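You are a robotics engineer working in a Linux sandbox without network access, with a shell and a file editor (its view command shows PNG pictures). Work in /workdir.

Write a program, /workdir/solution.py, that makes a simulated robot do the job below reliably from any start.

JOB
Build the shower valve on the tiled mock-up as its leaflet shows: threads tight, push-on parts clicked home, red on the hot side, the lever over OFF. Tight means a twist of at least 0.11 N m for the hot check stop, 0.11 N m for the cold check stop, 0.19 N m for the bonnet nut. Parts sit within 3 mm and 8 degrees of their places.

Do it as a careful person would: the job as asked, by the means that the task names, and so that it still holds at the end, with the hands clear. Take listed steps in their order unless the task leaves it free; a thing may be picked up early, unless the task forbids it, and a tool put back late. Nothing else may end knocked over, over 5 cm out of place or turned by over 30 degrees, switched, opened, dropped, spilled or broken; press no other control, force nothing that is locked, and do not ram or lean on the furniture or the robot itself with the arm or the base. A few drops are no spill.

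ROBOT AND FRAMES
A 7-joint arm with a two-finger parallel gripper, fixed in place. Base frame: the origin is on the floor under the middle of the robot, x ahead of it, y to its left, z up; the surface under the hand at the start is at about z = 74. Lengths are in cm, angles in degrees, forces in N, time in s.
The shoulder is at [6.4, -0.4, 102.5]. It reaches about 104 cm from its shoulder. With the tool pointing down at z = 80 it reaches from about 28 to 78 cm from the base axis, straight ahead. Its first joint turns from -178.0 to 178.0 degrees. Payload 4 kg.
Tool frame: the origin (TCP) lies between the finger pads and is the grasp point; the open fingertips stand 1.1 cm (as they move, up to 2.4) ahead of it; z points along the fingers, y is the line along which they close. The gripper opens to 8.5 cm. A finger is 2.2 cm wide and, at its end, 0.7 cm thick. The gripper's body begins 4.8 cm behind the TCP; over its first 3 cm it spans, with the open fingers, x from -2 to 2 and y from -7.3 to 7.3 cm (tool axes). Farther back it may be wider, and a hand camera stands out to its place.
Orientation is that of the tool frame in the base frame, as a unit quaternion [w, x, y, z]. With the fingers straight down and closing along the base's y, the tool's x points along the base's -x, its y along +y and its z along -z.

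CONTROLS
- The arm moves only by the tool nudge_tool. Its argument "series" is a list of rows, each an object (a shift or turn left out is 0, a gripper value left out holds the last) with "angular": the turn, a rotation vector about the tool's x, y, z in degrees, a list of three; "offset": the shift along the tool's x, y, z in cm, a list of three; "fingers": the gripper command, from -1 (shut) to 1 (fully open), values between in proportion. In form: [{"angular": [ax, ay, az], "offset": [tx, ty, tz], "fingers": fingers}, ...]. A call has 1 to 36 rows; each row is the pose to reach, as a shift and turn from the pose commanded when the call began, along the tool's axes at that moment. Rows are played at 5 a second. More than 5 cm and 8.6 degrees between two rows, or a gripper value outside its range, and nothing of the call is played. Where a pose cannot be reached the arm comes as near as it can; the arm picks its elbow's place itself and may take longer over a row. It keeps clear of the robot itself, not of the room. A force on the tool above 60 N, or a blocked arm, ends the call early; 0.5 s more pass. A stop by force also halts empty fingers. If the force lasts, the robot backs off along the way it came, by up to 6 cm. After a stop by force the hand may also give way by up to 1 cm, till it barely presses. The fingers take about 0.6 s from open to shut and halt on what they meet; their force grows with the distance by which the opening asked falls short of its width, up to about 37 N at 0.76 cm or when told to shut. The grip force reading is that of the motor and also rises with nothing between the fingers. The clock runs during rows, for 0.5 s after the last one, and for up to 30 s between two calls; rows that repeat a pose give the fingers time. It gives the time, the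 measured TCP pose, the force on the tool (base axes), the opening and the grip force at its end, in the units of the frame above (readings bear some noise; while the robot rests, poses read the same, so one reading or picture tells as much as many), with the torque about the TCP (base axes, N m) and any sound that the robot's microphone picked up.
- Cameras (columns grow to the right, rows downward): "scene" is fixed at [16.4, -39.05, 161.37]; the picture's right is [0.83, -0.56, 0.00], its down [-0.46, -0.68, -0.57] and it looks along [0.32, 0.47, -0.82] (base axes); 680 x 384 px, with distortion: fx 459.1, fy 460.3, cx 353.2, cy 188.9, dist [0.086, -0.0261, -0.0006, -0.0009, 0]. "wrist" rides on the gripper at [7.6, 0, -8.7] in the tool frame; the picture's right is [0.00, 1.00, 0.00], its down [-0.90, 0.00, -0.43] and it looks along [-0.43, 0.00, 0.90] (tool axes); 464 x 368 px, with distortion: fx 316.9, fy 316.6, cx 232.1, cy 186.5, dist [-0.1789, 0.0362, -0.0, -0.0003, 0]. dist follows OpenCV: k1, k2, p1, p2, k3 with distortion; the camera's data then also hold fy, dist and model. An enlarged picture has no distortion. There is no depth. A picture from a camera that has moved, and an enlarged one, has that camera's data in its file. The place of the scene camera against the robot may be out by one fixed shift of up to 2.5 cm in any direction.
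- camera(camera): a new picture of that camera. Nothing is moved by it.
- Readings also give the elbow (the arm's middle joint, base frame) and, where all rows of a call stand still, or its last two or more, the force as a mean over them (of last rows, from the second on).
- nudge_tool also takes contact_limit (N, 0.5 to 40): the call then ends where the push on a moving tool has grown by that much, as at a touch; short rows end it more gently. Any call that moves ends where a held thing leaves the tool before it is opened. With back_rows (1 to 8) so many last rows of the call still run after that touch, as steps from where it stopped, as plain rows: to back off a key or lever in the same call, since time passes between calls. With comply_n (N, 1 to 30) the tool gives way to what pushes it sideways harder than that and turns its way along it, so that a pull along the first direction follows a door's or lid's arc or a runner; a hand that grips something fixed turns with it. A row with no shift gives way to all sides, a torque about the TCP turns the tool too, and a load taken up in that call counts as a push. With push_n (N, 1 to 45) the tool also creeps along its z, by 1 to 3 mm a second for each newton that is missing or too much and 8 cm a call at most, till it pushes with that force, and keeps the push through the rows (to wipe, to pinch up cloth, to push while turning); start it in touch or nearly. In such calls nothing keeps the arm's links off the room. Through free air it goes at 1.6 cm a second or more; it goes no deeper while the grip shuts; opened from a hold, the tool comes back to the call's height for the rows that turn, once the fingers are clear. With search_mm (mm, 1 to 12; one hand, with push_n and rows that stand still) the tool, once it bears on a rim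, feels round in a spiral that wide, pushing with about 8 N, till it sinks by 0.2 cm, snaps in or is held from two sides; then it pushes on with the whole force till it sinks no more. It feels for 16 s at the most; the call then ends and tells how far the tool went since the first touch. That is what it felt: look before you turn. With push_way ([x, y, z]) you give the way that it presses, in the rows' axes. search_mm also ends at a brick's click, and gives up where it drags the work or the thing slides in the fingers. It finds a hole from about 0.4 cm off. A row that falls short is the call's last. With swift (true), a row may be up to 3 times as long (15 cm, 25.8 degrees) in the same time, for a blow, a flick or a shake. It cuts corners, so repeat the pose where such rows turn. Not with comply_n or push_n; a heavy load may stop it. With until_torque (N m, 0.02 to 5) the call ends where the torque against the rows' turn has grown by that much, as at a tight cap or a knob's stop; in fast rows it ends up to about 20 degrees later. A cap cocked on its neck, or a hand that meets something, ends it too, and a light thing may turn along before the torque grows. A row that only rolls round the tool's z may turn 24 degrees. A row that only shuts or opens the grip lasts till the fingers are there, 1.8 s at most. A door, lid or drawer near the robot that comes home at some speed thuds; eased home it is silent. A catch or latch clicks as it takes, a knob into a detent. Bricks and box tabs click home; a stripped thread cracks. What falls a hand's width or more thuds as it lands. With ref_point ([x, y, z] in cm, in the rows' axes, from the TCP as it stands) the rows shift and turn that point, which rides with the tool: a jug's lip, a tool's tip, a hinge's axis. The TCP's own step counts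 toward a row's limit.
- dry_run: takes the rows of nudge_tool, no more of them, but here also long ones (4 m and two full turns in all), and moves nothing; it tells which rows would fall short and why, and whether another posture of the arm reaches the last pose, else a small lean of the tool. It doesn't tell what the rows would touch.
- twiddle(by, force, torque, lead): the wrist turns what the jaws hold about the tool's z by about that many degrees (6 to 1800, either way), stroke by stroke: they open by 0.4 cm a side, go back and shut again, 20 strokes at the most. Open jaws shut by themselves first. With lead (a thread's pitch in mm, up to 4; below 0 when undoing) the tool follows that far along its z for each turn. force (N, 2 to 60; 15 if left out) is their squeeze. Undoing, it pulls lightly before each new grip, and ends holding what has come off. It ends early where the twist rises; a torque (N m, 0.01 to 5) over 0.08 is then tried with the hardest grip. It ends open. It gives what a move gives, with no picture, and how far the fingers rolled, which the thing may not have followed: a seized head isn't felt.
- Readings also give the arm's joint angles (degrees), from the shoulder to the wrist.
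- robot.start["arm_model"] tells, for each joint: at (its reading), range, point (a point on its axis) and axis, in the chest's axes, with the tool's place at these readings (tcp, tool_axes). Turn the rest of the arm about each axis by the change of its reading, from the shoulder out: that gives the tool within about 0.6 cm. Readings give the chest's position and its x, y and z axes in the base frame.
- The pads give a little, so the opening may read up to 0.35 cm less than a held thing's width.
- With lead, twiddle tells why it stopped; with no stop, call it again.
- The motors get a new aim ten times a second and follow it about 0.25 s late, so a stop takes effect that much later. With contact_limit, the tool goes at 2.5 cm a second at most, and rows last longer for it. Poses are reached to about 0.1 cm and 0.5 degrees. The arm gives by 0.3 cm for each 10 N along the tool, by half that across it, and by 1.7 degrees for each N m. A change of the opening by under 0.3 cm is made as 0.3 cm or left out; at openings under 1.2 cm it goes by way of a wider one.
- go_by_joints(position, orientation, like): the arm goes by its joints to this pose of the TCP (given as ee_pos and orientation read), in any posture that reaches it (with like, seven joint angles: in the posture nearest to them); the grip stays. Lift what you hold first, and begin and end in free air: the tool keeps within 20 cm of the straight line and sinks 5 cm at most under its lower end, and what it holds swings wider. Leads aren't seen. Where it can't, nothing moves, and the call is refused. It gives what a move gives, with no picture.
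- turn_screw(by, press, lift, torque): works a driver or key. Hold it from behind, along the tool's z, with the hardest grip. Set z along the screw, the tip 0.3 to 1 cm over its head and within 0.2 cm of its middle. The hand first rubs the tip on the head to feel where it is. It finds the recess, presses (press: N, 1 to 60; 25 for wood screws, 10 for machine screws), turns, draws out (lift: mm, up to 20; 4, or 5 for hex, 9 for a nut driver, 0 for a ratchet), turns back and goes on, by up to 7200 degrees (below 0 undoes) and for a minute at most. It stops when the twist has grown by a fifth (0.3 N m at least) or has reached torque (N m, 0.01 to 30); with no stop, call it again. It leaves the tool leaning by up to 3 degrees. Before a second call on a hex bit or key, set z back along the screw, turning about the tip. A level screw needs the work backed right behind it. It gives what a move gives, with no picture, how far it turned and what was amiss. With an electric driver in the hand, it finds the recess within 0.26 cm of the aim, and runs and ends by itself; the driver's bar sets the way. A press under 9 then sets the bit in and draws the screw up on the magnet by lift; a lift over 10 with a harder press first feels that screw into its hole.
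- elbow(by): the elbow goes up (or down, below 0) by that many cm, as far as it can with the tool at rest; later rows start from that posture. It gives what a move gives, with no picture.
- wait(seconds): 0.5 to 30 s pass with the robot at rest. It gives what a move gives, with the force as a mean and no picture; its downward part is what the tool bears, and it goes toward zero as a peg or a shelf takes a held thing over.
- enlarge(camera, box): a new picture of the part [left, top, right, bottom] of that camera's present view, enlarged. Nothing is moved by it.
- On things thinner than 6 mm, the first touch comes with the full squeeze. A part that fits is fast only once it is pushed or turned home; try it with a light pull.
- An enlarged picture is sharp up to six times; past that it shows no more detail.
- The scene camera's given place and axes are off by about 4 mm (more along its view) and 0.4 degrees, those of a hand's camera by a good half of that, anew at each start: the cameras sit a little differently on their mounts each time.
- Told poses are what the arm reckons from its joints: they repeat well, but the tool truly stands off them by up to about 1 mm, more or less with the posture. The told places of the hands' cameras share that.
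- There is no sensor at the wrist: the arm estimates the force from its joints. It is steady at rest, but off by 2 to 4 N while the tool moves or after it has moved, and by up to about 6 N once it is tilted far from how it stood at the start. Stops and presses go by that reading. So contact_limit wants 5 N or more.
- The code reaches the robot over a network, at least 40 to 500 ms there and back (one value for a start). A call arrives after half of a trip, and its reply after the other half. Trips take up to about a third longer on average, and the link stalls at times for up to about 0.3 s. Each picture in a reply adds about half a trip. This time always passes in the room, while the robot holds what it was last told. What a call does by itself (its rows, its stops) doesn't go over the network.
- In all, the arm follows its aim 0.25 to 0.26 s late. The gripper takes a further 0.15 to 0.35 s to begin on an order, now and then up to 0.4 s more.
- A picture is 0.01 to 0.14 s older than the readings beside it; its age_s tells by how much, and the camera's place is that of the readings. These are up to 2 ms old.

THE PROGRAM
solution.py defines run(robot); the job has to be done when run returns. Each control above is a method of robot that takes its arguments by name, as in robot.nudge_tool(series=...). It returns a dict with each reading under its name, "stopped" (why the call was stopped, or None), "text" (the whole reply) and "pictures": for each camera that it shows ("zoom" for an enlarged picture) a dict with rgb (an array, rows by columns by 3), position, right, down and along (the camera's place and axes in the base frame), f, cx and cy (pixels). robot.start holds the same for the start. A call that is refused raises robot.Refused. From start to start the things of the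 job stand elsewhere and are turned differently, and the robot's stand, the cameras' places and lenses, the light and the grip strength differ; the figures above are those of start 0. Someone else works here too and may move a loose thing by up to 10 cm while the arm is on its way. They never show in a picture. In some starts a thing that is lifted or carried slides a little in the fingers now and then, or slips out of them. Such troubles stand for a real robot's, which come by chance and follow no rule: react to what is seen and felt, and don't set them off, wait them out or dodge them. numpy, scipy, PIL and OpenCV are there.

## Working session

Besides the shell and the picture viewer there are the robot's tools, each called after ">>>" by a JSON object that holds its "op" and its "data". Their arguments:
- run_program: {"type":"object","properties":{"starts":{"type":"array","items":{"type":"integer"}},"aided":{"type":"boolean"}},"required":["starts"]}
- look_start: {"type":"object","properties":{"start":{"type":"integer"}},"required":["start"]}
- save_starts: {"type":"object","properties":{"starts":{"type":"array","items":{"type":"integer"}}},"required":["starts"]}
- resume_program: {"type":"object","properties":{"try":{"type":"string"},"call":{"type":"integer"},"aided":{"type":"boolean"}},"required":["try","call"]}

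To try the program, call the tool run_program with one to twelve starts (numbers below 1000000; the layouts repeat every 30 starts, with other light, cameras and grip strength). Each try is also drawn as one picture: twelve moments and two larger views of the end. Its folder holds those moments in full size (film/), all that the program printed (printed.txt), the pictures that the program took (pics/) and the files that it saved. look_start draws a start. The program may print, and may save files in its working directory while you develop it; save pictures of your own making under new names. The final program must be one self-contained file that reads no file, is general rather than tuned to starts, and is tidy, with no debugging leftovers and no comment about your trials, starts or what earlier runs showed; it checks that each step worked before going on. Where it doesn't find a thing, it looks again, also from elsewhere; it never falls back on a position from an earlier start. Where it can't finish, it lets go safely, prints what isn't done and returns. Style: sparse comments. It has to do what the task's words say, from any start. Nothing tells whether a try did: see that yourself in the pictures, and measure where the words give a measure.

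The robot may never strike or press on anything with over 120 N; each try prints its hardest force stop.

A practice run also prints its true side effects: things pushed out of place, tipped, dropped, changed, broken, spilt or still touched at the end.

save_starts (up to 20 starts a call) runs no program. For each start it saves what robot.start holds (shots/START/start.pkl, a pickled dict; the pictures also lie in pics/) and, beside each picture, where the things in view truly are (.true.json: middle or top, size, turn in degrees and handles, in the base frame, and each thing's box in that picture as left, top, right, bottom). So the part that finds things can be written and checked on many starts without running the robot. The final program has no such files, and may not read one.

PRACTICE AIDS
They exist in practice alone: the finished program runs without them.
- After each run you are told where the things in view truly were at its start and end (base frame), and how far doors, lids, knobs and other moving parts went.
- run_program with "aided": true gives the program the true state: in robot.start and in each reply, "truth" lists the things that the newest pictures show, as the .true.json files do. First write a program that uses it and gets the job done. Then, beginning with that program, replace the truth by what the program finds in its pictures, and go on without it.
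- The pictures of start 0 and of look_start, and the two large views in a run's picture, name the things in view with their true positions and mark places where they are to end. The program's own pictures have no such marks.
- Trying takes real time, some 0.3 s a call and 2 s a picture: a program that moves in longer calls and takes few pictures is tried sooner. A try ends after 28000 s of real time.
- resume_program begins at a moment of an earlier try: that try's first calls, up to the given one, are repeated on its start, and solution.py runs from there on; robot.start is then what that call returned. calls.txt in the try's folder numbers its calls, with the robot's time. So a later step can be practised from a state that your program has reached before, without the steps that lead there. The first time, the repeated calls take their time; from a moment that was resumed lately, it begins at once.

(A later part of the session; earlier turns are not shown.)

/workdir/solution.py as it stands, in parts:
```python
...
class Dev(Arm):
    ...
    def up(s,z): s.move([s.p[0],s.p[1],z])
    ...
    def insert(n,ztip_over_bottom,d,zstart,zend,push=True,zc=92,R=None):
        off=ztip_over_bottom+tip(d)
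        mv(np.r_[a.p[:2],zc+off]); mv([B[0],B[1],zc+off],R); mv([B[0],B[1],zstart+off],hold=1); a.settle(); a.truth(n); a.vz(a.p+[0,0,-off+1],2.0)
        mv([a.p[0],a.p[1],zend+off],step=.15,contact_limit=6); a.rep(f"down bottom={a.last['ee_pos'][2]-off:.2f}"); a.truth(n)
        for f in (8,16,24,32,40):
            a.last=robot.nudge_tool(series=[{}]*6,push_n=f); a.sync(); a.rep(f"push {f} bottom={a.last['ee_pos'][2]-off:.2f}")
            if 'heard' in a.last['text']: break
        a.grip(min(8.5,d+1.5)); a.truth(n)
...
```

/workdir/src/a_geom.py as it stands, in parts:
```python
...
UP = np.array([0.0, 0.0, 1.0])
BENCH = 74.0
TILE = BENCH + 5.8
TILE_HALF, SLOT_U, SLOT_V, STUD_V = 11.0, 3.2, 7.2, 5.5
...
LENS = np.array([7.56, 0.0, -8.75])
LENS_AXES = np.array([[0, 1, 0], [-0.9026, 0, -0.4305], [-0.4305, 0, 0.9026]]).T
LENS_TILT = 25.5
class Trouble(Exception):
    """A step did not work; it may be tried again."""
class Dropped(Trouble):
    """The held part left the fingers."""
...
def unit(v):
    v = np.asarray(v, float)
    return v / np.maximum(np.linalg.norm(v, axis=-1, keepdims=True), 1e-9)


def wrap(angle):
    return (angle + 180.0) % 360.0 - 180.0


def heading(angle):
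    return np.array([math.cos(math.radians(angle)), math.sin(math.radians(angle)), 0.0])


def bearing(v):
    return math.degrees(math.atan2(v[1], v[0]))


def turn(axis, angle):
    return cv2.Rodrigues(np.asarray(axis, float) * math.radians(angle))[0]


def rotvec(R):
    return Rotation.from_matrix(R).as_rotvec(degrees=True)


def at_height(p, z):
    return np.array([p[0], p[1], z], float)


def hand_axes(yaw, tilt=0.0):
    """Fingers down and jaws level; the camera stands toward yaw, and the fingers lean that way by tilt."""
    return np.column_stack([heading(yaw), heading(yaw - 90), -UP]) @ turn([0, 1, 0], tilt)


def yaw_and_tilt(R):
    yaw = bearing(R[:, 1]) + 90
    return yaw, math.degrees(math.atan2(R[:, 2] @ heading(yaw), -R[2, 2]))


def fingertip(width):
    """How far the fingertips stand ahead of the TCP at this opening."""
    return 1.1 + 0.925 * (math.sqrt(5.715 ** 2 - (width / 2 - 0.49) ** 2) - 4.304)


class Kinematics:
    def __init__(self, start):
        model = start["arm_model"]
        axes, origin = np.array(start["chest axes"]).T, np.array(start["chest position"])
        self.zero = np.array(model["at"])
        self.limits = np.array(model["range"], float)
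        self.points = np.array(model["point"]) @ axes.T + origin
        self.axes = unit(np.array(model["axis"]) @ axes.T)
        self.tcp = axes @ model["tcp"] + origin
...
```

View /workdir/pics/m.png

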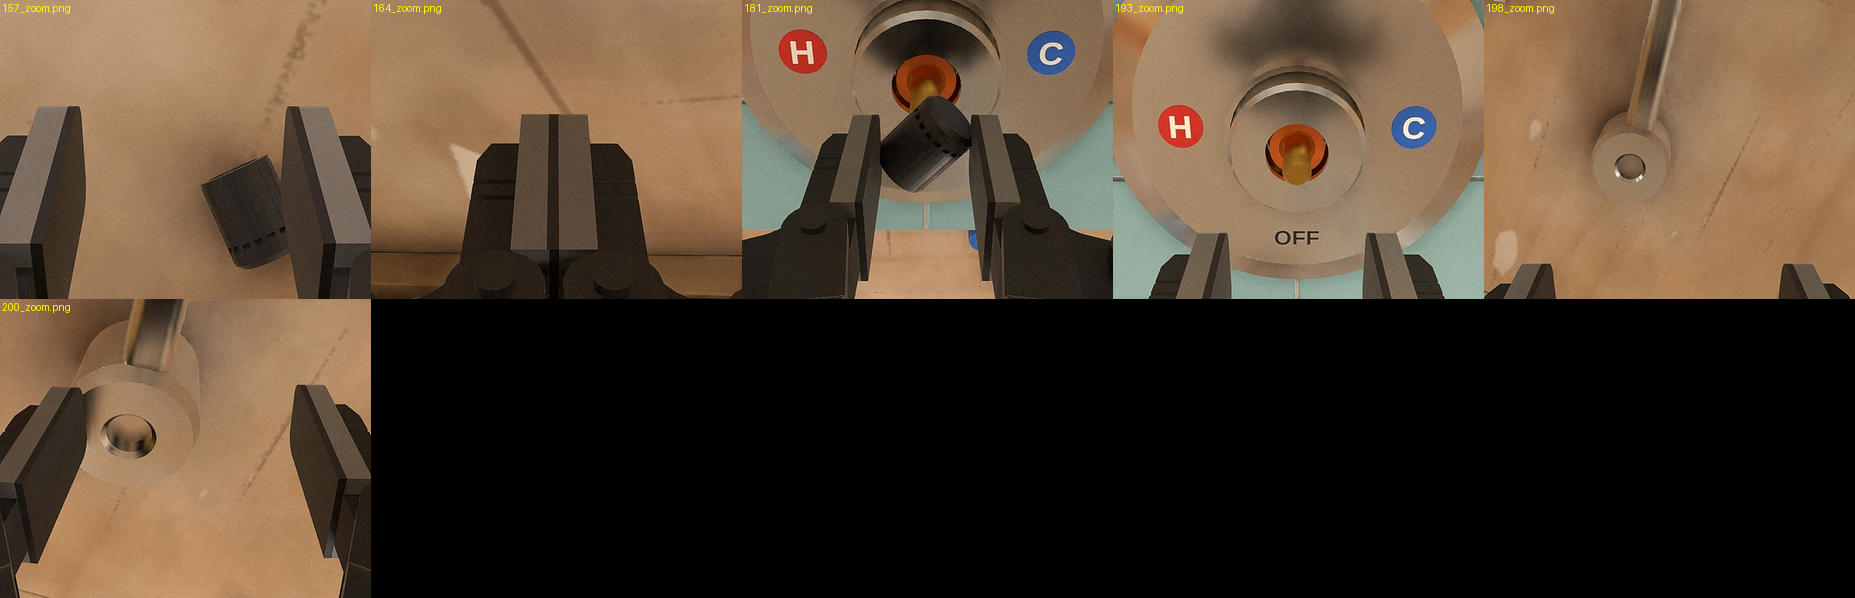

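```bash
cd /workdir; grep -c heard runs/008_start0/printed.txt; python3 - <<'E'
s=open('src/a_geom.py').read()
s=s[:s.index('class Kinematics')]
s+='''def angle_about(axis, a, b):
    return math.degrees(math.atan2(np.cross(a, b) @ axis, a @ b))


class Reach:
    """The arm's postures with the elbow straight up."""

    def __init__(self, start):
        model = start["arm_model"]
        points = np.array(model["point"]) @ np.array(start["chest axes"]) + start["chest position"]
        self.shoulder = at_height(points[0], points[1][2])
        self.upper, self.fore = np.linalg.norm(points[3] - points[1]), np.linalg.norm(points[5] - points[3])
        self.hand = np.linalg.norm(np.subtract(model["tcp"], model["point"][5]))
        self.longest = self.upper + self.fore - 1.5

    def azimuth(self, p):
        return bearing(p - self.shoulder)

    def radius(self, p):
        return math.hypot(*(p - self.shoulder)[:2])

    def joints(self, p, R):
        wrist = p - R[:, 2] * self.hand - self.shoulder
        span = min(max(np.linalg.norm(wrist), 15), self.upper + self.fore - 0.01)
        elbow = math.acos((span ** 2 - self.upper ** 2 - self.fore ** 2) / (2 * self.upper * self.fore))
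        lift = math.atan2(math.hypot(*wrist[:2]), wrist[2]) - math.asin(self.fore * math.sin(elbow) / span)
        out, side = heading(bearing(wrist)), heading(bearing(wrist) + 90)
        forearm = math.sin(lift + elbow) * out + math.cos(lift + elbow) * UP
        hinge = unit(np.cross(forearm, R[:, 2]))
        return np.array([bearing(wrist), math.degrees(lift), 0, math.degrees(elbow),
                         angle_about(-forearm, side, hinge), angle_about(hinge, forearm, R[:, 2]),
                         angle_about(-R[:, 2], hinge, -R[:, 1])])

    def room(self, p, R):
        """About how many degrees are left in the most strained joint; below 0 the pose is out of reach."""
        q = self.joints(p, R)
        spare = self.longest - np.linalg.norm(p - R[:, 2] * self.hand - self.shoulder)
        return min(4 * spare, 138 - q[3], 100 - abs(q[4]), 112 - q[5], q[5] - 12, 168 - abs(q[6]))
'''
open('src/a_geom.py','w').write(s)
E
cat > src/c_view.py <<'E'


# ---------------------------------------------------------------- pictures

class View:
    """A picture and the place it was taken from. Camera axes are the columns right, down, along."""

    def __init__(self, picture):
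        self.rgb = picture["rgb"]
        self.told = np.array(picture["position"]), np.column_stack([picture[k] for k in ("right", "down", "along")])
        self.origin, self.axes = self.told
        self.f = np.array([picture["f"], picture.get("fy", picture["f"])])
        self.middle = np.array([picture["cx"], picture["cy"]]) - 0.5
        self.dist = np.array(picture.get("dist", np.zeros(5)), float)
        self.size = np.array(self.rgb.shape[1::-1])
        self.log = np.log(self.rgb.astype(np.float32) + 12)

    def mount(self, shift, error):
        """Corrects the told place by a shift in base axes and an error (move, turn) in the camera's axes."""
        origin, axes = self.told
        self.origin = origin - shift + axes @ error[:3]
        self.axes = axes @ turn(error[3:], 1)
        R = axes @ LENS_AXES.T
        self.tool = origin - shift - R @ LENS, R
        return self

    def project(self, points):
        local = (points - self.origin) @ self.axes
        xy = local[..., :2] / np.maximum(local[..., 2:], 0.1)
        if self.dist.any():
            k1, k2, p1, p2, _ = self.dist
            x, y = xy[..., 0], xy[..., 1]
            r2 = np.minimum(x * x + y * y, 1.5)
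            skew = np.stack([2 * p1 * x * y + p2 * (r2 + 2 * x * x), p1 * (r2 + 2 * y * y) + 2 * p2 * x * y], -1)
            xy = xy * (1 + k1 * r2 + k2 * r2 * r2)[..., None] + np.clip(skew, -0.01, 0.01)
        return xy * self.f + self.middle

    def on_plane(self, uv, z):
        xy = (np.asarray(uv, float) - self.middle) / self.f
        xy = cv2.undistortPoints(xy.reshape(-1, 1, 2), np.eye(3), self.dist).reshape(xy.shape)
        rays = xy @ self.axes[:, :2].T + self.axes[:, 2]
        return self.origin + rays * (z - self.origin[2]) / rays[..., 2:]

    def inside(self, uv, border=2):
        return ((uv > border) & (uv < self.size - 1 - border)).all(-1)

    def pixel(self, p):
        """The size of a pixel at that point."""
        return (p - self.origin) @ self.axes[:, 2] / self.f[0]

    def normals(self, points, tangents):
        uv = self.project(points)
        along = unit(self.project(points + 0.02 * tangents) - uv)
        return uv, along[:, ::-1] * [1, -1]


def sample(image, uv):
    uv = np.asarray(uv, np.float32)
    flat = uv.reshape(-1, 2)
    flat = np.resize(flat, (len(flat) // 256 + 1, 256, 2))
    values = cv2.remap(image, flat, None, cv2.INTER_LINEAR, borderMode=cv2.BORDER_REPLICATE)
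    return values.reshape(-1, *image.shape[2:])[:uv.size // 2].reshape(uv.shape[:-1] + image.shape[2:])


def blur(image, sigma):
    return cv2.GaussianBlur(image, (0, 0), sigma)


def peak(values, steps):
    """The place and height of each row's highest value, between the steps."""
    i = np.clip(values.argmax(1), 1, len(steps) - 2)
    a, b, c = (values[np.arange(len(values)), i + k] for k in (-1, 0, 1))
    shift = np.clip((a - c) / np.minimum(2 * (a - 2 * b + c), -1e-9), -1, 1)
    return steps[i] + shift * (steps[1] - steps[0]), np.where(b >= np.maximum(a, c), b, 0)


def spot_mockup(view):
    """The rough place and turn of the tiled top, and how well it matches."""
    cell, corner = 0.5, np.array([-20.0, -100.0])
    grid = np.stack(np.meshgrid(np.arange(260), np.arange(400), indexing="ij"), -1) * cell + corner
    uv = view.project(np.dstack([grid, np.full(grid.shape[:2], TILE)]))
    red, green, blue = np.moveaxis(sample(view.log, uv) * view.inside(uv)[..., None], -1, 0)
    teal = np.clip((green - red) / 0.07, 0, 1) * np.clip((green - blue) / 0.04 + 3, 0, 1)
    x, y = np.mgrid[-36:37, -36:37] * cell
    best = (-1.0,)
    for yaw in range(0, 180, 3):
        c, s, _ = heading(yaw)
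        u, v = abs(x * c + y * s), abs(y * c - x * s)
        slot, far = (u < SLOT_U) & (v < SLOT_V), np.maximum(u, v)
        tile, rim = (far < TILE_HALF) & ~slot, (far > TILE_HALF) & (far < TILE_HALF + 2)
        kernel = tile / tile.sum() - 0.4 * slot / slot.sum() - 0.4 * rim / rim.sum()
        score = cv2.filter2D(teal, -1, kernel.astype(np.float32))
        best = max(best, (float(score.max()), int(score.argmax()), yaw))
    score, index, yaw = best
    middle = at_height(grid.reshape(-1, 2)[index], TILE)
    labels = middle + np.outer([9.35, -9.35], heading(yaw + 90))
    hot, cold = sample(blur(view.log[..., 0] - view.log[..., 2], 0.5 / view.pixel(middle)), view.project(labels))
    return score * (abs(hot - cold) > 0.25), middle, yaw if hot > cold else yaw - 180


def tile_edges():
    """Rows of u, v, the outward normal, the kind: 0 a joint, 1 a free edge, 2 a label's edge."""
    rows = []
    for su, sv in itertools.product((1, -1), repeat=2):
        for a, b, normal, kind in [((3.3, 0.1), (11, 0.1), (0, -1), 0), ((11, 0.1), (11, 11), (1, 0), 1),
                                   ((3.3, 11), (11, 11), (0, 1), 1), ((3.3, 0.1), (3.3, 7.2), (-1, 0), 1),
                                   ((0, 7.25), (3, 7.25), (0, -1), 1), ((0.7, 7.85), (0.7, 10.85), (1, 0), 2),
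                                   ((-0.1, 7.85), (0.6, 7.85), (0, -1), 2)]:
            count = max(3, int(1.4 * math.dist(a, b)))
            for point in np.linspace(a, b, count + 2)[1:-1]:
                rows.append([*point * (su, sv), normal[0] * su, normal[1] * sv, kind])
    return np.array(rows)


def fit_mockup(views, middle, yaw):
    """Fits the tile's place and the hand camera's mounting error to views from several sides."""
    shift = np.median([v.mount(np.zeros(3), np.zeros(6)).tool[0] - v.reading for v in views], axis=0)
    model = tile_edges()
    flat = np.zeros((len(model), 1))

    def placed(x):
        R = turn(UP, x[2])
        return np.hstack([model[:, :2], flat]) @ R.T + at_height(x, TILE), np.hstack([model[:, 2:4], flat]) @ R.T

    def misfit(x, found):
        points, normals = placed(x)
        rows = [((view.mount(shift, x[3:]).on_plane(uv, TILE) - points[i]) * normals[i]).sum(1) for view, i, uv in found]
        return np.concatenate(rows + [x[3:] * 0.03])

    x = np.r_[middle[:2], yaw, np.zeros(6)]
    for reach in (1.0, 0.6, 0.3, 0.15, 0.1):
        points, normals = placed(x)
        steps, found = np.linspace(-reach, reach, 61), []
        for view in views:
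            view.mount(shift, x[3:])
            uv = view.project(points[:, None] + steps[:, None] * normals[:, None])
            red, green, _ = np.moveaxis(sample(blur(view.log, 0.9), uv), -1, 0)
            signal = np.where(model[:, 4:] == 2, green, red - green)
            at, rise = peak(np.gradient(signal, steps, axis=1) * view.pixel(middle), steps)
            clean = (model[:, 4] != 1) | (((view.origin - points) * normals).sum(1) < -0.5)
            i = np.flatnonzero(clean & view.inside(uv).all(1) & (rise > 0.025) & (green.min(1) > 3.3))
            if len(i):
                found.append((view, i, view.project(points[i] + at[i, None] * normals[i])))
        if len(found) < len(views):
            raise Trouble("the tile is not where it seemed to be")
        fit = least_squares(misfit, x, args=(found,), loss="cauchy", f_scale=reach / 4)
        x = fit.x
    if (abs(fit.fun) < 0.05).sum() < 60 * len(views):
        raise Trouble("the tile does not fit its pictures")
    print("DBG fit", x.round(3), shift.round(3), len(fit.fun), np.median(abs(fit.fun)).round(4), (abs(fit.fun) < 0.05).sum())
    return at_height(x, TILE), x[2], shift, x[3:]
E
cat > src/d_arm.py <<'E'


# ---------------------------------------------------------------- the arm

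def hand_balls(width):
    """Balls (x, y, z, radius) in the tool frame that stand for the hand; the first twelve are the fingertips."""
    tip, half = fingertip(width), width / 2
    ends = [(x, s * (half + y), tip, 0) for s in (1, -1) for x in (-1.1, 0, 1.1) for y in (0, 0.75)]
    outline = [(0.8, half + 0.4, tip - 1.2, 0.3), (0.7, half + 1.0, tip - 1.4, 0.4), (0.7, half + 1.1, tip - 2.4, 0.5),
               (0.7, half + 1.2, tip - 3.5, 0.7), (1.0, half + 1.5, tip - 5, 1.0), (1.0, 3.9 + 0.28 * width, -5.2, 1.0),
               (0.8, 5.4 + 0.1 * width, -7.2, 1.1), (0.8, 5.0, -9.5, 1.4)]
    links = [(sx * x, sy * y, z, r) for x, y, z, r in outline for sx in (1, -1) for sy in (1, -1)]
    body = [(0, y, -6.8, 2) for y in (-2, 0, 2)] + [(0, 0, z, 4) for z in (-10, -13)]
    wrist = [(0, 0, z, 4.8) for z in (-17, -22, -27, -32)]
    fittings = [(8.3, 0, -10.4, 2), (5.5, 0, -12, 1.3), (6, 2.5, -16.5, 2.5), (6, -2.5, -16.5, 2.5), (-4.3, 0, -11, 2.2)]
    return np.array(ends + links + body + wrist + fittings, float)


def moved(balls, p, R):
    return np.column_stack([balls[:, :3] @ R.T + p, balls[:, 3]])


def block(middle, yaw, half_u, half_v, radius, top):
    """Something in the way, as a rounded box that stands on the bench."""
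    return [middle[0], middle[1], *heading(yaw)[:2], half_u, half_v, radius, top]


def plan_gaps(points, blocks):
    x, y, c, s, half_u, half_v, radius, _ = blocks.T
    dx, dy = points[..., 0, None] - x, points[..., 1, None] - y
    u, v = abs(dx * c + dy * s) - half_u, abs(dy * c - dx * s) - half_v
    return np.hypot(np.maximum(u, 0), np.maximum(v, 0)) + np.minimum(np.maximum(u, v), 0) - radius


def clearance(balls, blocks):
    side, over = plan_gaps(balls, blocks), balls[:, 2, None] - blocks[:, 7]
    gaps = np.hypot(np.maximum(side, 0), np.maximum(over, 0)) + np.minimum(np.maximum(side, over), 0)
    return (gaps - balls[:, 3, None]).min()


def lift_needed(balls, blocks, margin):
    """How far the balls have to rise to keep this margin to everything."""
    side, room = np.maximum(plan_gaps(balls, blocks), 0), balls[:, 3, None] + margin
    tops = np.where(side < room, blocks[:, 7] + np.sqrt(np.maximum(room ** 2 - side ** 2, 0)), 0)
    return (np.maximum(tops.max(1), BENCH + room[:, 0]) - balls[:, 2]).max()


class Arm:
    def __init__(self, robot):
        self.robot, self.reply = robot, robot.start
        self.reach = Reach(robot.start)
        self.p, self.R = self.measured()
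        self.shift, self.error = np.zeros(3), np.zeros(6)
        self.load = None
        self.held_width = 0.0
        self.sounds = ""

    @property
    def width(self):
        return min(max(self.reply["gripper_width"], 0), 8.5)

    def measured(self):
        w, *xyz = self.reply["orientation"]
        return np.array(self.reply["ee_pos"]), Rotation.from_quat([*xyz, w]).as_matrix()

    def call(self, name, **arguments):
        try:
            self.reply = getattr(self.robot, name)(**arguments)
        except self.robot.Refused as refusal:
            raise Trouble(f"{name} was refused: {refusal}") from refusal
        self.sounds += str(self.reply.get("heard", ""))
        log_call(self, name, arguments)  # DBG
        if self.reply["stopped"] or name == "twiddle" or "push_n" in arguments or "out of reach" in self.reply["text"]:
            self.p, self.R = self.measured()
        if self.load is not None and ("left the tool" in str(self.reply["stopped"]) or self.width < self.held_width - 0.7):
            self.load = None
            raise Dropped("the part slipped out of the fingers")
        return self.reply

    def play(self, poses, **options):
        """Runs through the poses; tells whether a touch that was asked for ended it."""
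        while poses:
            count = min(len(poses), 36)
            turns = [rotvec(self.R.T @ R) for _, R in poses[:count]]
            count = next((i + 1 for i, w in enumerate(turns) if np.linalg.norm(w) > 150), count)
            rows = [{"offset": (self.R.T @ (p - self.p)).tolist(), "angular": w.tolist()}
                    for (p, _), w in zip(poses[:count], turns)]
            before = self.p, self.R
            self.p, self.R = poses[count - 1]
            try:
                reply = self.call("nudge_tool", series=rows, **options)
            except Trouble as trouble:
                if not isinstance(trouble, Dropped):
                    self.p, self.R = before
                raise
            if reply["stopped"]:
                if "contact_limit" in options and "as much as was asked" in reply["stopped"]:
                    return True
                raise Trouble(reply["stopped"])
            if np.linalg.norm(self.measured()[0] - poses[count - 1][0]) > 1:
                self.p, self.R = self.measured()
                raise Trouble("the arm fell short of its aim")
            poses = poses[count:]
        return False

    def line(self, p, R=None, step=2.5, rest=0, **options):
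        R = self.R if R is None else R
        w = rotvec(R @ self.R.T)
        count = max(1, math.ceil(max(np.linalg.norm(p - self.p) / step, np.linalg.norm(w) / 7)))
        poses = [(self.p + s * (p - self.p), turn(w, s) @ self.R) for s in np.arange(1, count + 1) / count]
        return self.play(poses + poses[-1:] * rest, **options)

    def touch(self, p, step=0.4, force=7):
        return self.line(p, step=step, contact_limit=force)

    def settle(self, p, R):
        """Goes to a pose close by and takes out what the arm misses it by."""
        self.line(p, R, step=1, rest=1)
        for _ in range(2):
            self.p, self.R = self.measured()
            if np.linalg.norm((self.p - p)[:2]) < 0.05 and np.linalg.norm(rotvec(self.R.T @ R)) < 0.4:
                break
            self.line(p, R, rest=1)

    def fingers(self, width):
        self.call("nudge_tool", series=[{"fingers": float(np.clip(width / 4.25 - 1, -1, 1))}])

    def release(self, width):
        self.load = None
        self.fingers(width)

    def balls(self):
        hand = hand_balls(self.width)
        return hand if self.load is None else np.vstack([hand, self.load])

    def route(self, start, goal, blocks, margin):
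        """Poses round the shoulder from start to goal, lifted over what is in the way; None if out of reach."""
        reach, balls = self.reach, self.balls()
        ends = np.array([[reach.azimuth(p), reach.radius(p), p[2], *yaw_and_tilt(R)] for p, R in (start, goal)])
        ends[:, 3] = wrap(ends[:, 3] - ends[:, 0])
        if start[0] is self.p:
            ends[0, 3] += 360 * round((self.reply["joint angles"][6] - ends[0, 3]) / 360)
        span = abs(ends[1] - ends[0])
        count = 2 + int(max(np.linalg.norm(goal[0] - start[0]) / 2, (span[0] + span[3] + span[4]) / 7))
        poses, lifts = [], []
        for azimuth, radius, z, roll, tilt in np.linspace(*ends, count):
            poses.append((at_height(reach.shoulder + radius * heading(azimuth), z), hand_axes(azimuth + roll, tilt)))
            lifts.append(max(0, lift_needed(moved(balls, *poses[-1]), blocks, margin)))
        index = np.arange(count)
        lifts = (np.array(lifts) - 1.5 * np.maximum(abs(index - index[:, None]) - 2, 0)).max(1)
        poses = [(p + UP * lift, R) for (p, R), lift in zip(poses, lifts)]
        if min(reach.room(*pose) for pose in poses[1:]) < min(-3, reach.room(*start) - 3):
            return None
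        return poses + [goal]

    def travel(self, p, R, blocks, margin=2.0):
        here, goal = (self.p, self.R), (p, R)
        poses = self.route(here, goal, blocks, margin)
        for radius, z in itertools.product((50, 42), (max(p[2], self.p[2]), 96)):
            if poses is None:
                azimuth = (self.reach.azimuth(p) + self.reach.azimuth(self.p)) / 2
                via = at_height(self.reach.shoulder + radius * heading(azimuth), z), hand_axes(azimuth)
                first, second = self.route(here, via, blocks, margin), self.route(via, goal, blocks, margin)
                poses = first and second and first[:-1] + second
        if poses is None:
            raise Trouble("there is no way there")
        self.play(resampled([here] + poses) + [goal])

    def look(self, p=None, size=None):
        """A picture of the hand camera: all of it, or enlarged to show this size round a point."""
        if p is None:
            picture = self.robot.camera(camera="wrist")["pictures"]["wrist"]
        else:
            self.lens.origin, self.lens.axes = self.p + self.R @ LENS, self.R @ LENS_AXES
            half = self.lens.size * np.clip(size / self.lens.pixel(p) / self.lens.size[1], 1 / 6, 1) / 2
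            middle = np.clip(self.lens.project(p), half, self.lens.size - half)
            box = np.r_[middle - half, middle + half].round().astype(int).tolist()
            picture = self.robot.enlarge(camera="wrist", box=box)["pictures"]["zoom"]
        view = View(picture).mount(self.shift, self.error)
        view.reading, view.opening = self.measured()[0], self.width
        log_view(self, view, picture)  # DBG
        return view


def resampled(poses):
    """The same way in even steps that a row may take."""
    turns = [rotvec(b[1] @ a[1].T) for a, b in zip(poses, poses[1:])]
    lengths = [max(np.linalg.norm(b[0] - a[0]) / 3, np.linalg.norm(w) / 7.5, 1e-6)
               for a, b, w in zip(poses, poses[1:], turns)]
    marks = np.r_[0, np.cumsum(lengths)]
    rows = []
    for mark in np.linspace(0, marks[-1], math.ceil(marks[-1]) + 1)[1:]:
        i = min(np.searchsorted(marks, mark) - 1, len(turns) - 1)
        share = (mark - marks[i]) / lengths[i]
        rows.append((poses[i][0] + share * (poses[i + 1][0] - poses[i][0]), turn(turns[i], share) @ poses[i][1]))
    return rows


def camera_pose(target, distance, yaw, tilt):
    """The hand's pose from which the camera looks straight at the target."""
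    R = hand_axes(yaw, tilt)
    return target - R @ (LENS + LENS_AXES[:, 2] * distance), R
E
sed -i 's/        self.sounds = ""/        self.sounds = ""\n        self.lens = View(robot.start["pictures"]["wrist"])/' src/d_arm.py
cat > dev/dbg.py <<'E'


import pickle, time
LOG = {"views": [], "calls": []}
def log_call(arm, name, arguments):
    r = arm.reply
    ex = [l[:90] for l in r['text'].split('\n') if not l.startswith(('time_s','ee_pos','orientation','contact_force','torque','gripper_w','grip_force','joint','elbow','chest','mean force'))]
    a = {k: v for k, v in arguments.items() if k not in ('series', 'position', 'orientation', 'like')}
    with open('trace.txt', 'a') as f:
        print(' ', r['time_s'], name[:5], len(arguments.get('series', [])), a, r['ee_pos'], np.round(yaw_and_tilt(arm.measured()[1]), 1).tolist(), 'F', r['contact_force'], 'w', r['gripper_width'], 'j3', r['joint angles'][2], 'j7', r['joint angles'][6], ex or '', file=f)
TAG = [None]
LAST = {}
def log_view(arm, view, picture):
    rec = dict(picture={k: v for k, v in picture.items() if k != 'rgb'}, png=cv2.imencode('.png', picture['rgb'])[1], reading=view.reading, opening=view.opening, shift=arm.shift, error=arm.error, tag=TAG[0], truth=LAST.get('truth'), t=arm.reply['time_s'])
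    with open('views.pkl', 'ab') as f: pickle.dump(rec, f)
    LOG['views'].append(0)
    with open('trace.txt', 'a') as f: print('  view', len(LOG['views']) - 1, TAG[0], file=f)
class Spy:
    def __init__(s, robot): s._r = robot; s.start = robot.start; s.Refused = robot.Refused; LAST['truth'] = robot.start.get('truth')
    def __getattr__(s, n):
        f = getattr(s._r, n)
        def g(**k):
            r = f(**k)
            if r.get('pictures'): LAST['truth'] = r.get('truth')
            return r
        return g
E
cat > dev/c1.py <<'E'


def run(robot):
    robot = Spy(robot)
    arm = Arm(robot)
    score, mid, yaw = spot_mockup(View(robot.start["pictures"]["scene"]))
    blocks = np.array([block(mid, yaw, 13, 13, 0, 83)] + [block(mid + heading(yaw) * (23 + k * .75), yaw, 10 - k * .75, 27, 0, BENCH + 2.2 * (k + 1)) for k in range(12)])
    az = arm.reach.azimuth(mid)
    p, R = camera_pose(mid, 32, az + 90, 0)
    arm.travel(p, R, blocks)
    print(arm.reply['joint angles'], arm.reach.joints(p, R).round())
    v = arm.look(); score, mid, yaw = spot_mockup(v); print(score, mid, yaw)
    views = []
    TAG[0] = 'calib'
    for roll, tilt, d in ((90, 0, 24), (0, 25, 26), (0, -5, 22), (-90, 0, 24)):
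        arm.travel(*camera_pose(mid, d, az + roll, tilt), blocks); views.append(arm.look(mid, 23))
    mid, yaw, arm.shift, arm.error = fit_mockup(views, mid, yaw)
    pickle.dump((mid, yaw, arm.shift, arm.error), open('mock.pkl', 'wb'))
    F = turn(UP, yaw); seen = {}; done = set()
    for u, v in ((0, -30), (-22, -28), (-20, -2), (-20, 26), (4, 24), (4, -4)):
        t = at_height(mid + F @ [u, v, 0], BENCH)
        p, R = camera_pose(t, 42, yaw, LENS_TILT)
        print(u, v, round(arm.reach.room(p, R)), end='; ')
        TAG[0] = 'survey'
        arm.travel(p, R, blocks); view = arm.look()
        for th in list(LAST['truth']):
            c = np.array(th['centre']); uv = view.project(c); n = th['name']
            if n not in done and view.inside(uv, 50) and uv[1] < 215 and any(k in n for k in ('stop', 'shower trim', 'lever', 'ring', 'sleeve', 'cartr', 'nut', 'spline', 'index')):
                done.add(n); TAG[0] = 'zoom ' + n; arm.look(c, max(th['size']) + 4)
E
cat > build.sh <<'E'
#!/bin/bash
cd /workdir; cat src/*.py dev/dbg.py "$@" > solution.py
E
chmod +x build.sh; ./build.sh dev/c1.py; python3 - <<'E'
import sys; sys.path.insert(0,'/workdir')
from solution import *
for s in (0,16):
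    d=pickle.load(open(f'/workdir/shots/{s}/start.pkl','rb')); K=Reach(d)
    print(K.upper,K.fore,K.hand,K.joints(np.array(d['ee_pos']),hand_axes(180)).round(1),d['joint angles'])
print(K.joints(np.array([45.02,24.3,94.45]),hand_axes(174.2,25)).round(1),[23.8, 41.2, 0.1, 70.6, -12.0, 90.4, 153.0])
for s in range(0,20,3):
    d=pickle.load(open(f'/workdir/shots/{s}/start.pkl','rb')); t=time.time(); print(spot_mockup(View(d['pictures']['scene'])),time.time()-t)
E
```

```text
1
42.07874769172605 31.44701315806772 30.95000807754337 [ 46.2  18.7   0.   87.3   0.   74.  133.8] [45.2, 18.8, -1.2, 87.2, 0.4, 74.0, 133.5]
42.07316857337418 31.437370068800725 30.950059773771034 [ 43.   26.2   0.   78.9   0.   74.9 137. ] [41.4, 26.2, -2.2, 78.9, 1.0, 74.8, 136.4]
[ 23.8  41.2   0.   70.6 -12.1  90.3 152.7] [23.8, 41.2, 0.1, 70.6, -12.0, 90.4, 153.0]
(np.float64(0.9634073972702026), array([59.5,  9.5, 79.8]), 0) 0.42610597610473633
(np.float64(0.9001246690750122), array([ 43.5, -46.5,  79.8]), -45) 0.354201078414917
(np.float64(0.9018351435661316), array([ 50. , -40.5,  79.8]), -45) 0.3513956069946289
(np.float64(0.953553318977356), array([61. , -2. , 79.8]), 0) 0.35397815704345703
(np.float64(0.944404661655426), array([61.5, 10. , 79.8]), 0) 0.3552517890930176
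(np.float64(0.9231943488121033), array([66.5,  4.5, 79.8]), 0) 0.34943604469299316
(np.float64(0.907155454158783), array([ 49.5, -42. ,  79.8]), -45) 0.3521244525909424
```

>>> {"op": "run_program", "data": {"starts": [0,11], "aided": true}}

```text
start 0: the program ran to its end; ended at 37 s after 32 calls; force stops 0; side effects: none; picture: runs/011_start0/film.png
truly, at the start (base frame, cm): scald limit ring middle [65.2, -5.6, 74.8], turned 154.0 degrees; chrome sleeve middle [36.8, -20.5, 76.5], turned 81.0 degrees; shower trim plate middle [42.2, 24.6, 75.6], turned 90.0 degrees; hot check stop middle [35.2, -13.2, 75.0], turned 112.0 degrees; cold check stop middle [44.5, 4.1, 75.0], turned -56.0 degrees; mixer cartridge middle [64.1, -17.9, 75.7], turned -116.0 degrees; bonnet nut middle [56.7, -8.6, 75.3], turned 31.0 degrees; handle spline middle [59.8, -26.3, 74.9], turned 137.0 degrees; shower lever middle [71.3, 30.3, 75.8], turned 8.0 degrees; index cap middle [78.6, -19.4, 74.7], turned 144.0 degrees; air fill nipple middle [52.0, 54.2, 77.4], turned -90.0 degrees; hammer arrestor middle [59.0, 54.2, 78.9], turned -90.0 degrees; blue riser pipe middle [52.0, 60.8, 77.6], turned -90.0 degrees; test gauge middle [66.0, 54.2, 78.6], turned -90.0 degrees; red riser pipe middle [59.0, 60.8, 77.6], turned -90.0 degrees
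truly, at the end (base frame, cm): scald limit ring middle [65.2, -5.6, 74.8], turned 154.0 degrees; chrome sleeve middle [36.8, -20.5, 76.5], turned 81.0 degrees; shower trim plate middle [42.2, 24.6, 75.6], turned 90.0 degrees; hot check stop middle [35.2, -13.2, 75.0], turned 112.0 degrees; cold check stop middle [44.5, 4.1, 75.0], turned -56.0 degrees; mixer cartridge middle [64.1, -17.9, 75.7], turned -116.0 degrees; bonnet nut middle [56.7, -8.6, 75.3], turned 31.0 degrees; handle spline middle [59.8, -26.3, 74.9], turned 137.0 degrees; shower lever middle [71.3, 30.3, 75.8], turned 8.0 degrees; index cap middle [78.6, -19.4, 74.7], turned 144.0 degrees; shower valve leaflet middle [88.9, 8.0, 87.3], turned -90.0 degrees
[26.4, 35.0, 19.2, 67.4, -11.4, 79.3, 91.8] [17. 35.  0. 67.  0. 79. 83.]
0.9505726099014282 [60.   8.  79.8] 0
DBG fit [ 5.9973e+01  7.9660e+00 -2.7800e-01  6.3000e-02  4.1000e-02 -1.9000e-02
  3.9000e-02  1.1200e-01  1.5300e-01] [ 0.093 -0.076  0.011] 562 0.0256 452
0 -30 39; -22 -28 21; -20 -2 14; -20 26 40; 4 24 45; 4 -4 34;

start 11: the program ran to its end; ended at 37 s after 31 calls; force stops 0; side effects: none; picture: runs/011_start11/film.png
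truly, at the start (base frame, cm): scald limit ring middle [55.6, -31.1, 74.8], turned 58.0 degrees; chrome sleeve middle [73.5, -46.4, 76.5], turned 46.0 degrees; shower trim plate middle [46.1, 17.7, 75.6], turned -177.0 degrees; hot check stop middle [56.9, -51.2, 75.0], turned 3.0 degrees; cold check stop middle [41.7, -16.9, 75.0], turned -151.0 degrees; mixer cartridge middle [74.9, -3.4, 75.7], turned 75.0 degrees; bonnet nut middle [49.3, -33.4, 75.3], turned -174.0 degrees; handle spline middle [67.3, -29.3, 74.9], turned 97.0 degrees; shower lever middle [87.0, 20.9, 75.8], turned 100.0 degrees; index cap middle [55.2, -23.3, 74.7], turned -18.0 degrees
truly, at the end (base frame, cm): scald limit ring middle [55.6, -31.1, 74.8], turned 58.0 degrees; chrome sleeve middle [73.5, -46.4, 76.5], turned 46.0 degrees; shower trim plate middle [46.1, 17.7, 75.6], turned -177.0 degrees; hot check stop middle [56.9, -51.2, 75.0], turned 3.0 degrees; cold check stop middle [41.7, -16.9, 75.0], turned -151.0 degrees; mixer cartridge middle [74.9, -3.4, 75.7], turned 75.0 degrees; bonnet nut middle [49.3, -33.4, 75.3], turned -174.0 degrees; handle spline middle [67.3, -29.3, 74.9], turned 97.0 degrees; shower lever middle [87.0, 20.9, 75.8], turned 100.0 degrees; index cap middle [55.2, -23.3, 74.7], turned -18.0 degrees; shower valve leaflet middle [88.9, -7.0, 87.3], turned -90.0 degrees
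[151.0, -47.0, 120.6, 64.0, 39.1, 88.0, 60.5] [-1. 37.  0. 63.  0. 80. 84.]
0.9506950378417969 [60.  -7.  79.8] 0
DBG fit [ 5.9988e+01 -7.0230e+00 -2.9100e-01  1.1900e-01  1.2700e-01  3.5600e-01
  1.1600e-01  3.9000e-02  2.7000e-02] [0.014 0.106 0.03 ] 557 0.0269 421
0 -30 45; -22 -28 40; -20 -2 15; -20 26 22; 4 24 38; 4 -4 36;
```

```bash
cd /workdir; ls; ls src dev runs; wc -l src/*.py dev/dbg.py dev/c1.py; cat build.sh
```

```text
build.sh
dev
mont.py
pics
runs
shots
solution.py
src
start0
dev:
c1.py
dbg.py
e1.py
e2.py
e3.py
e4.py
e5.py
e6.py
e7.py
lib0.py
old.py
t1.py
t2.py
t3.py
t4.py
x_told.pkl
x_tool.pkl

runs:
002_start0
003_start0
004_start0
005_start0
006_start0
007_start0
008_start0
009_start0
010_start0
011_start0
011_start11

src:
a_geom.py
c_view.py
d_arm.py
  117 src/a_geom.py
  151 src/c_view.py
  203 src/d_arm.py
   26 dev/dbg.py
   29 dev/c1.py
  526 total
#!/bin/bash
cd /workdir; cat src/*.py dev/dbg.py "$@" > solution.py
```

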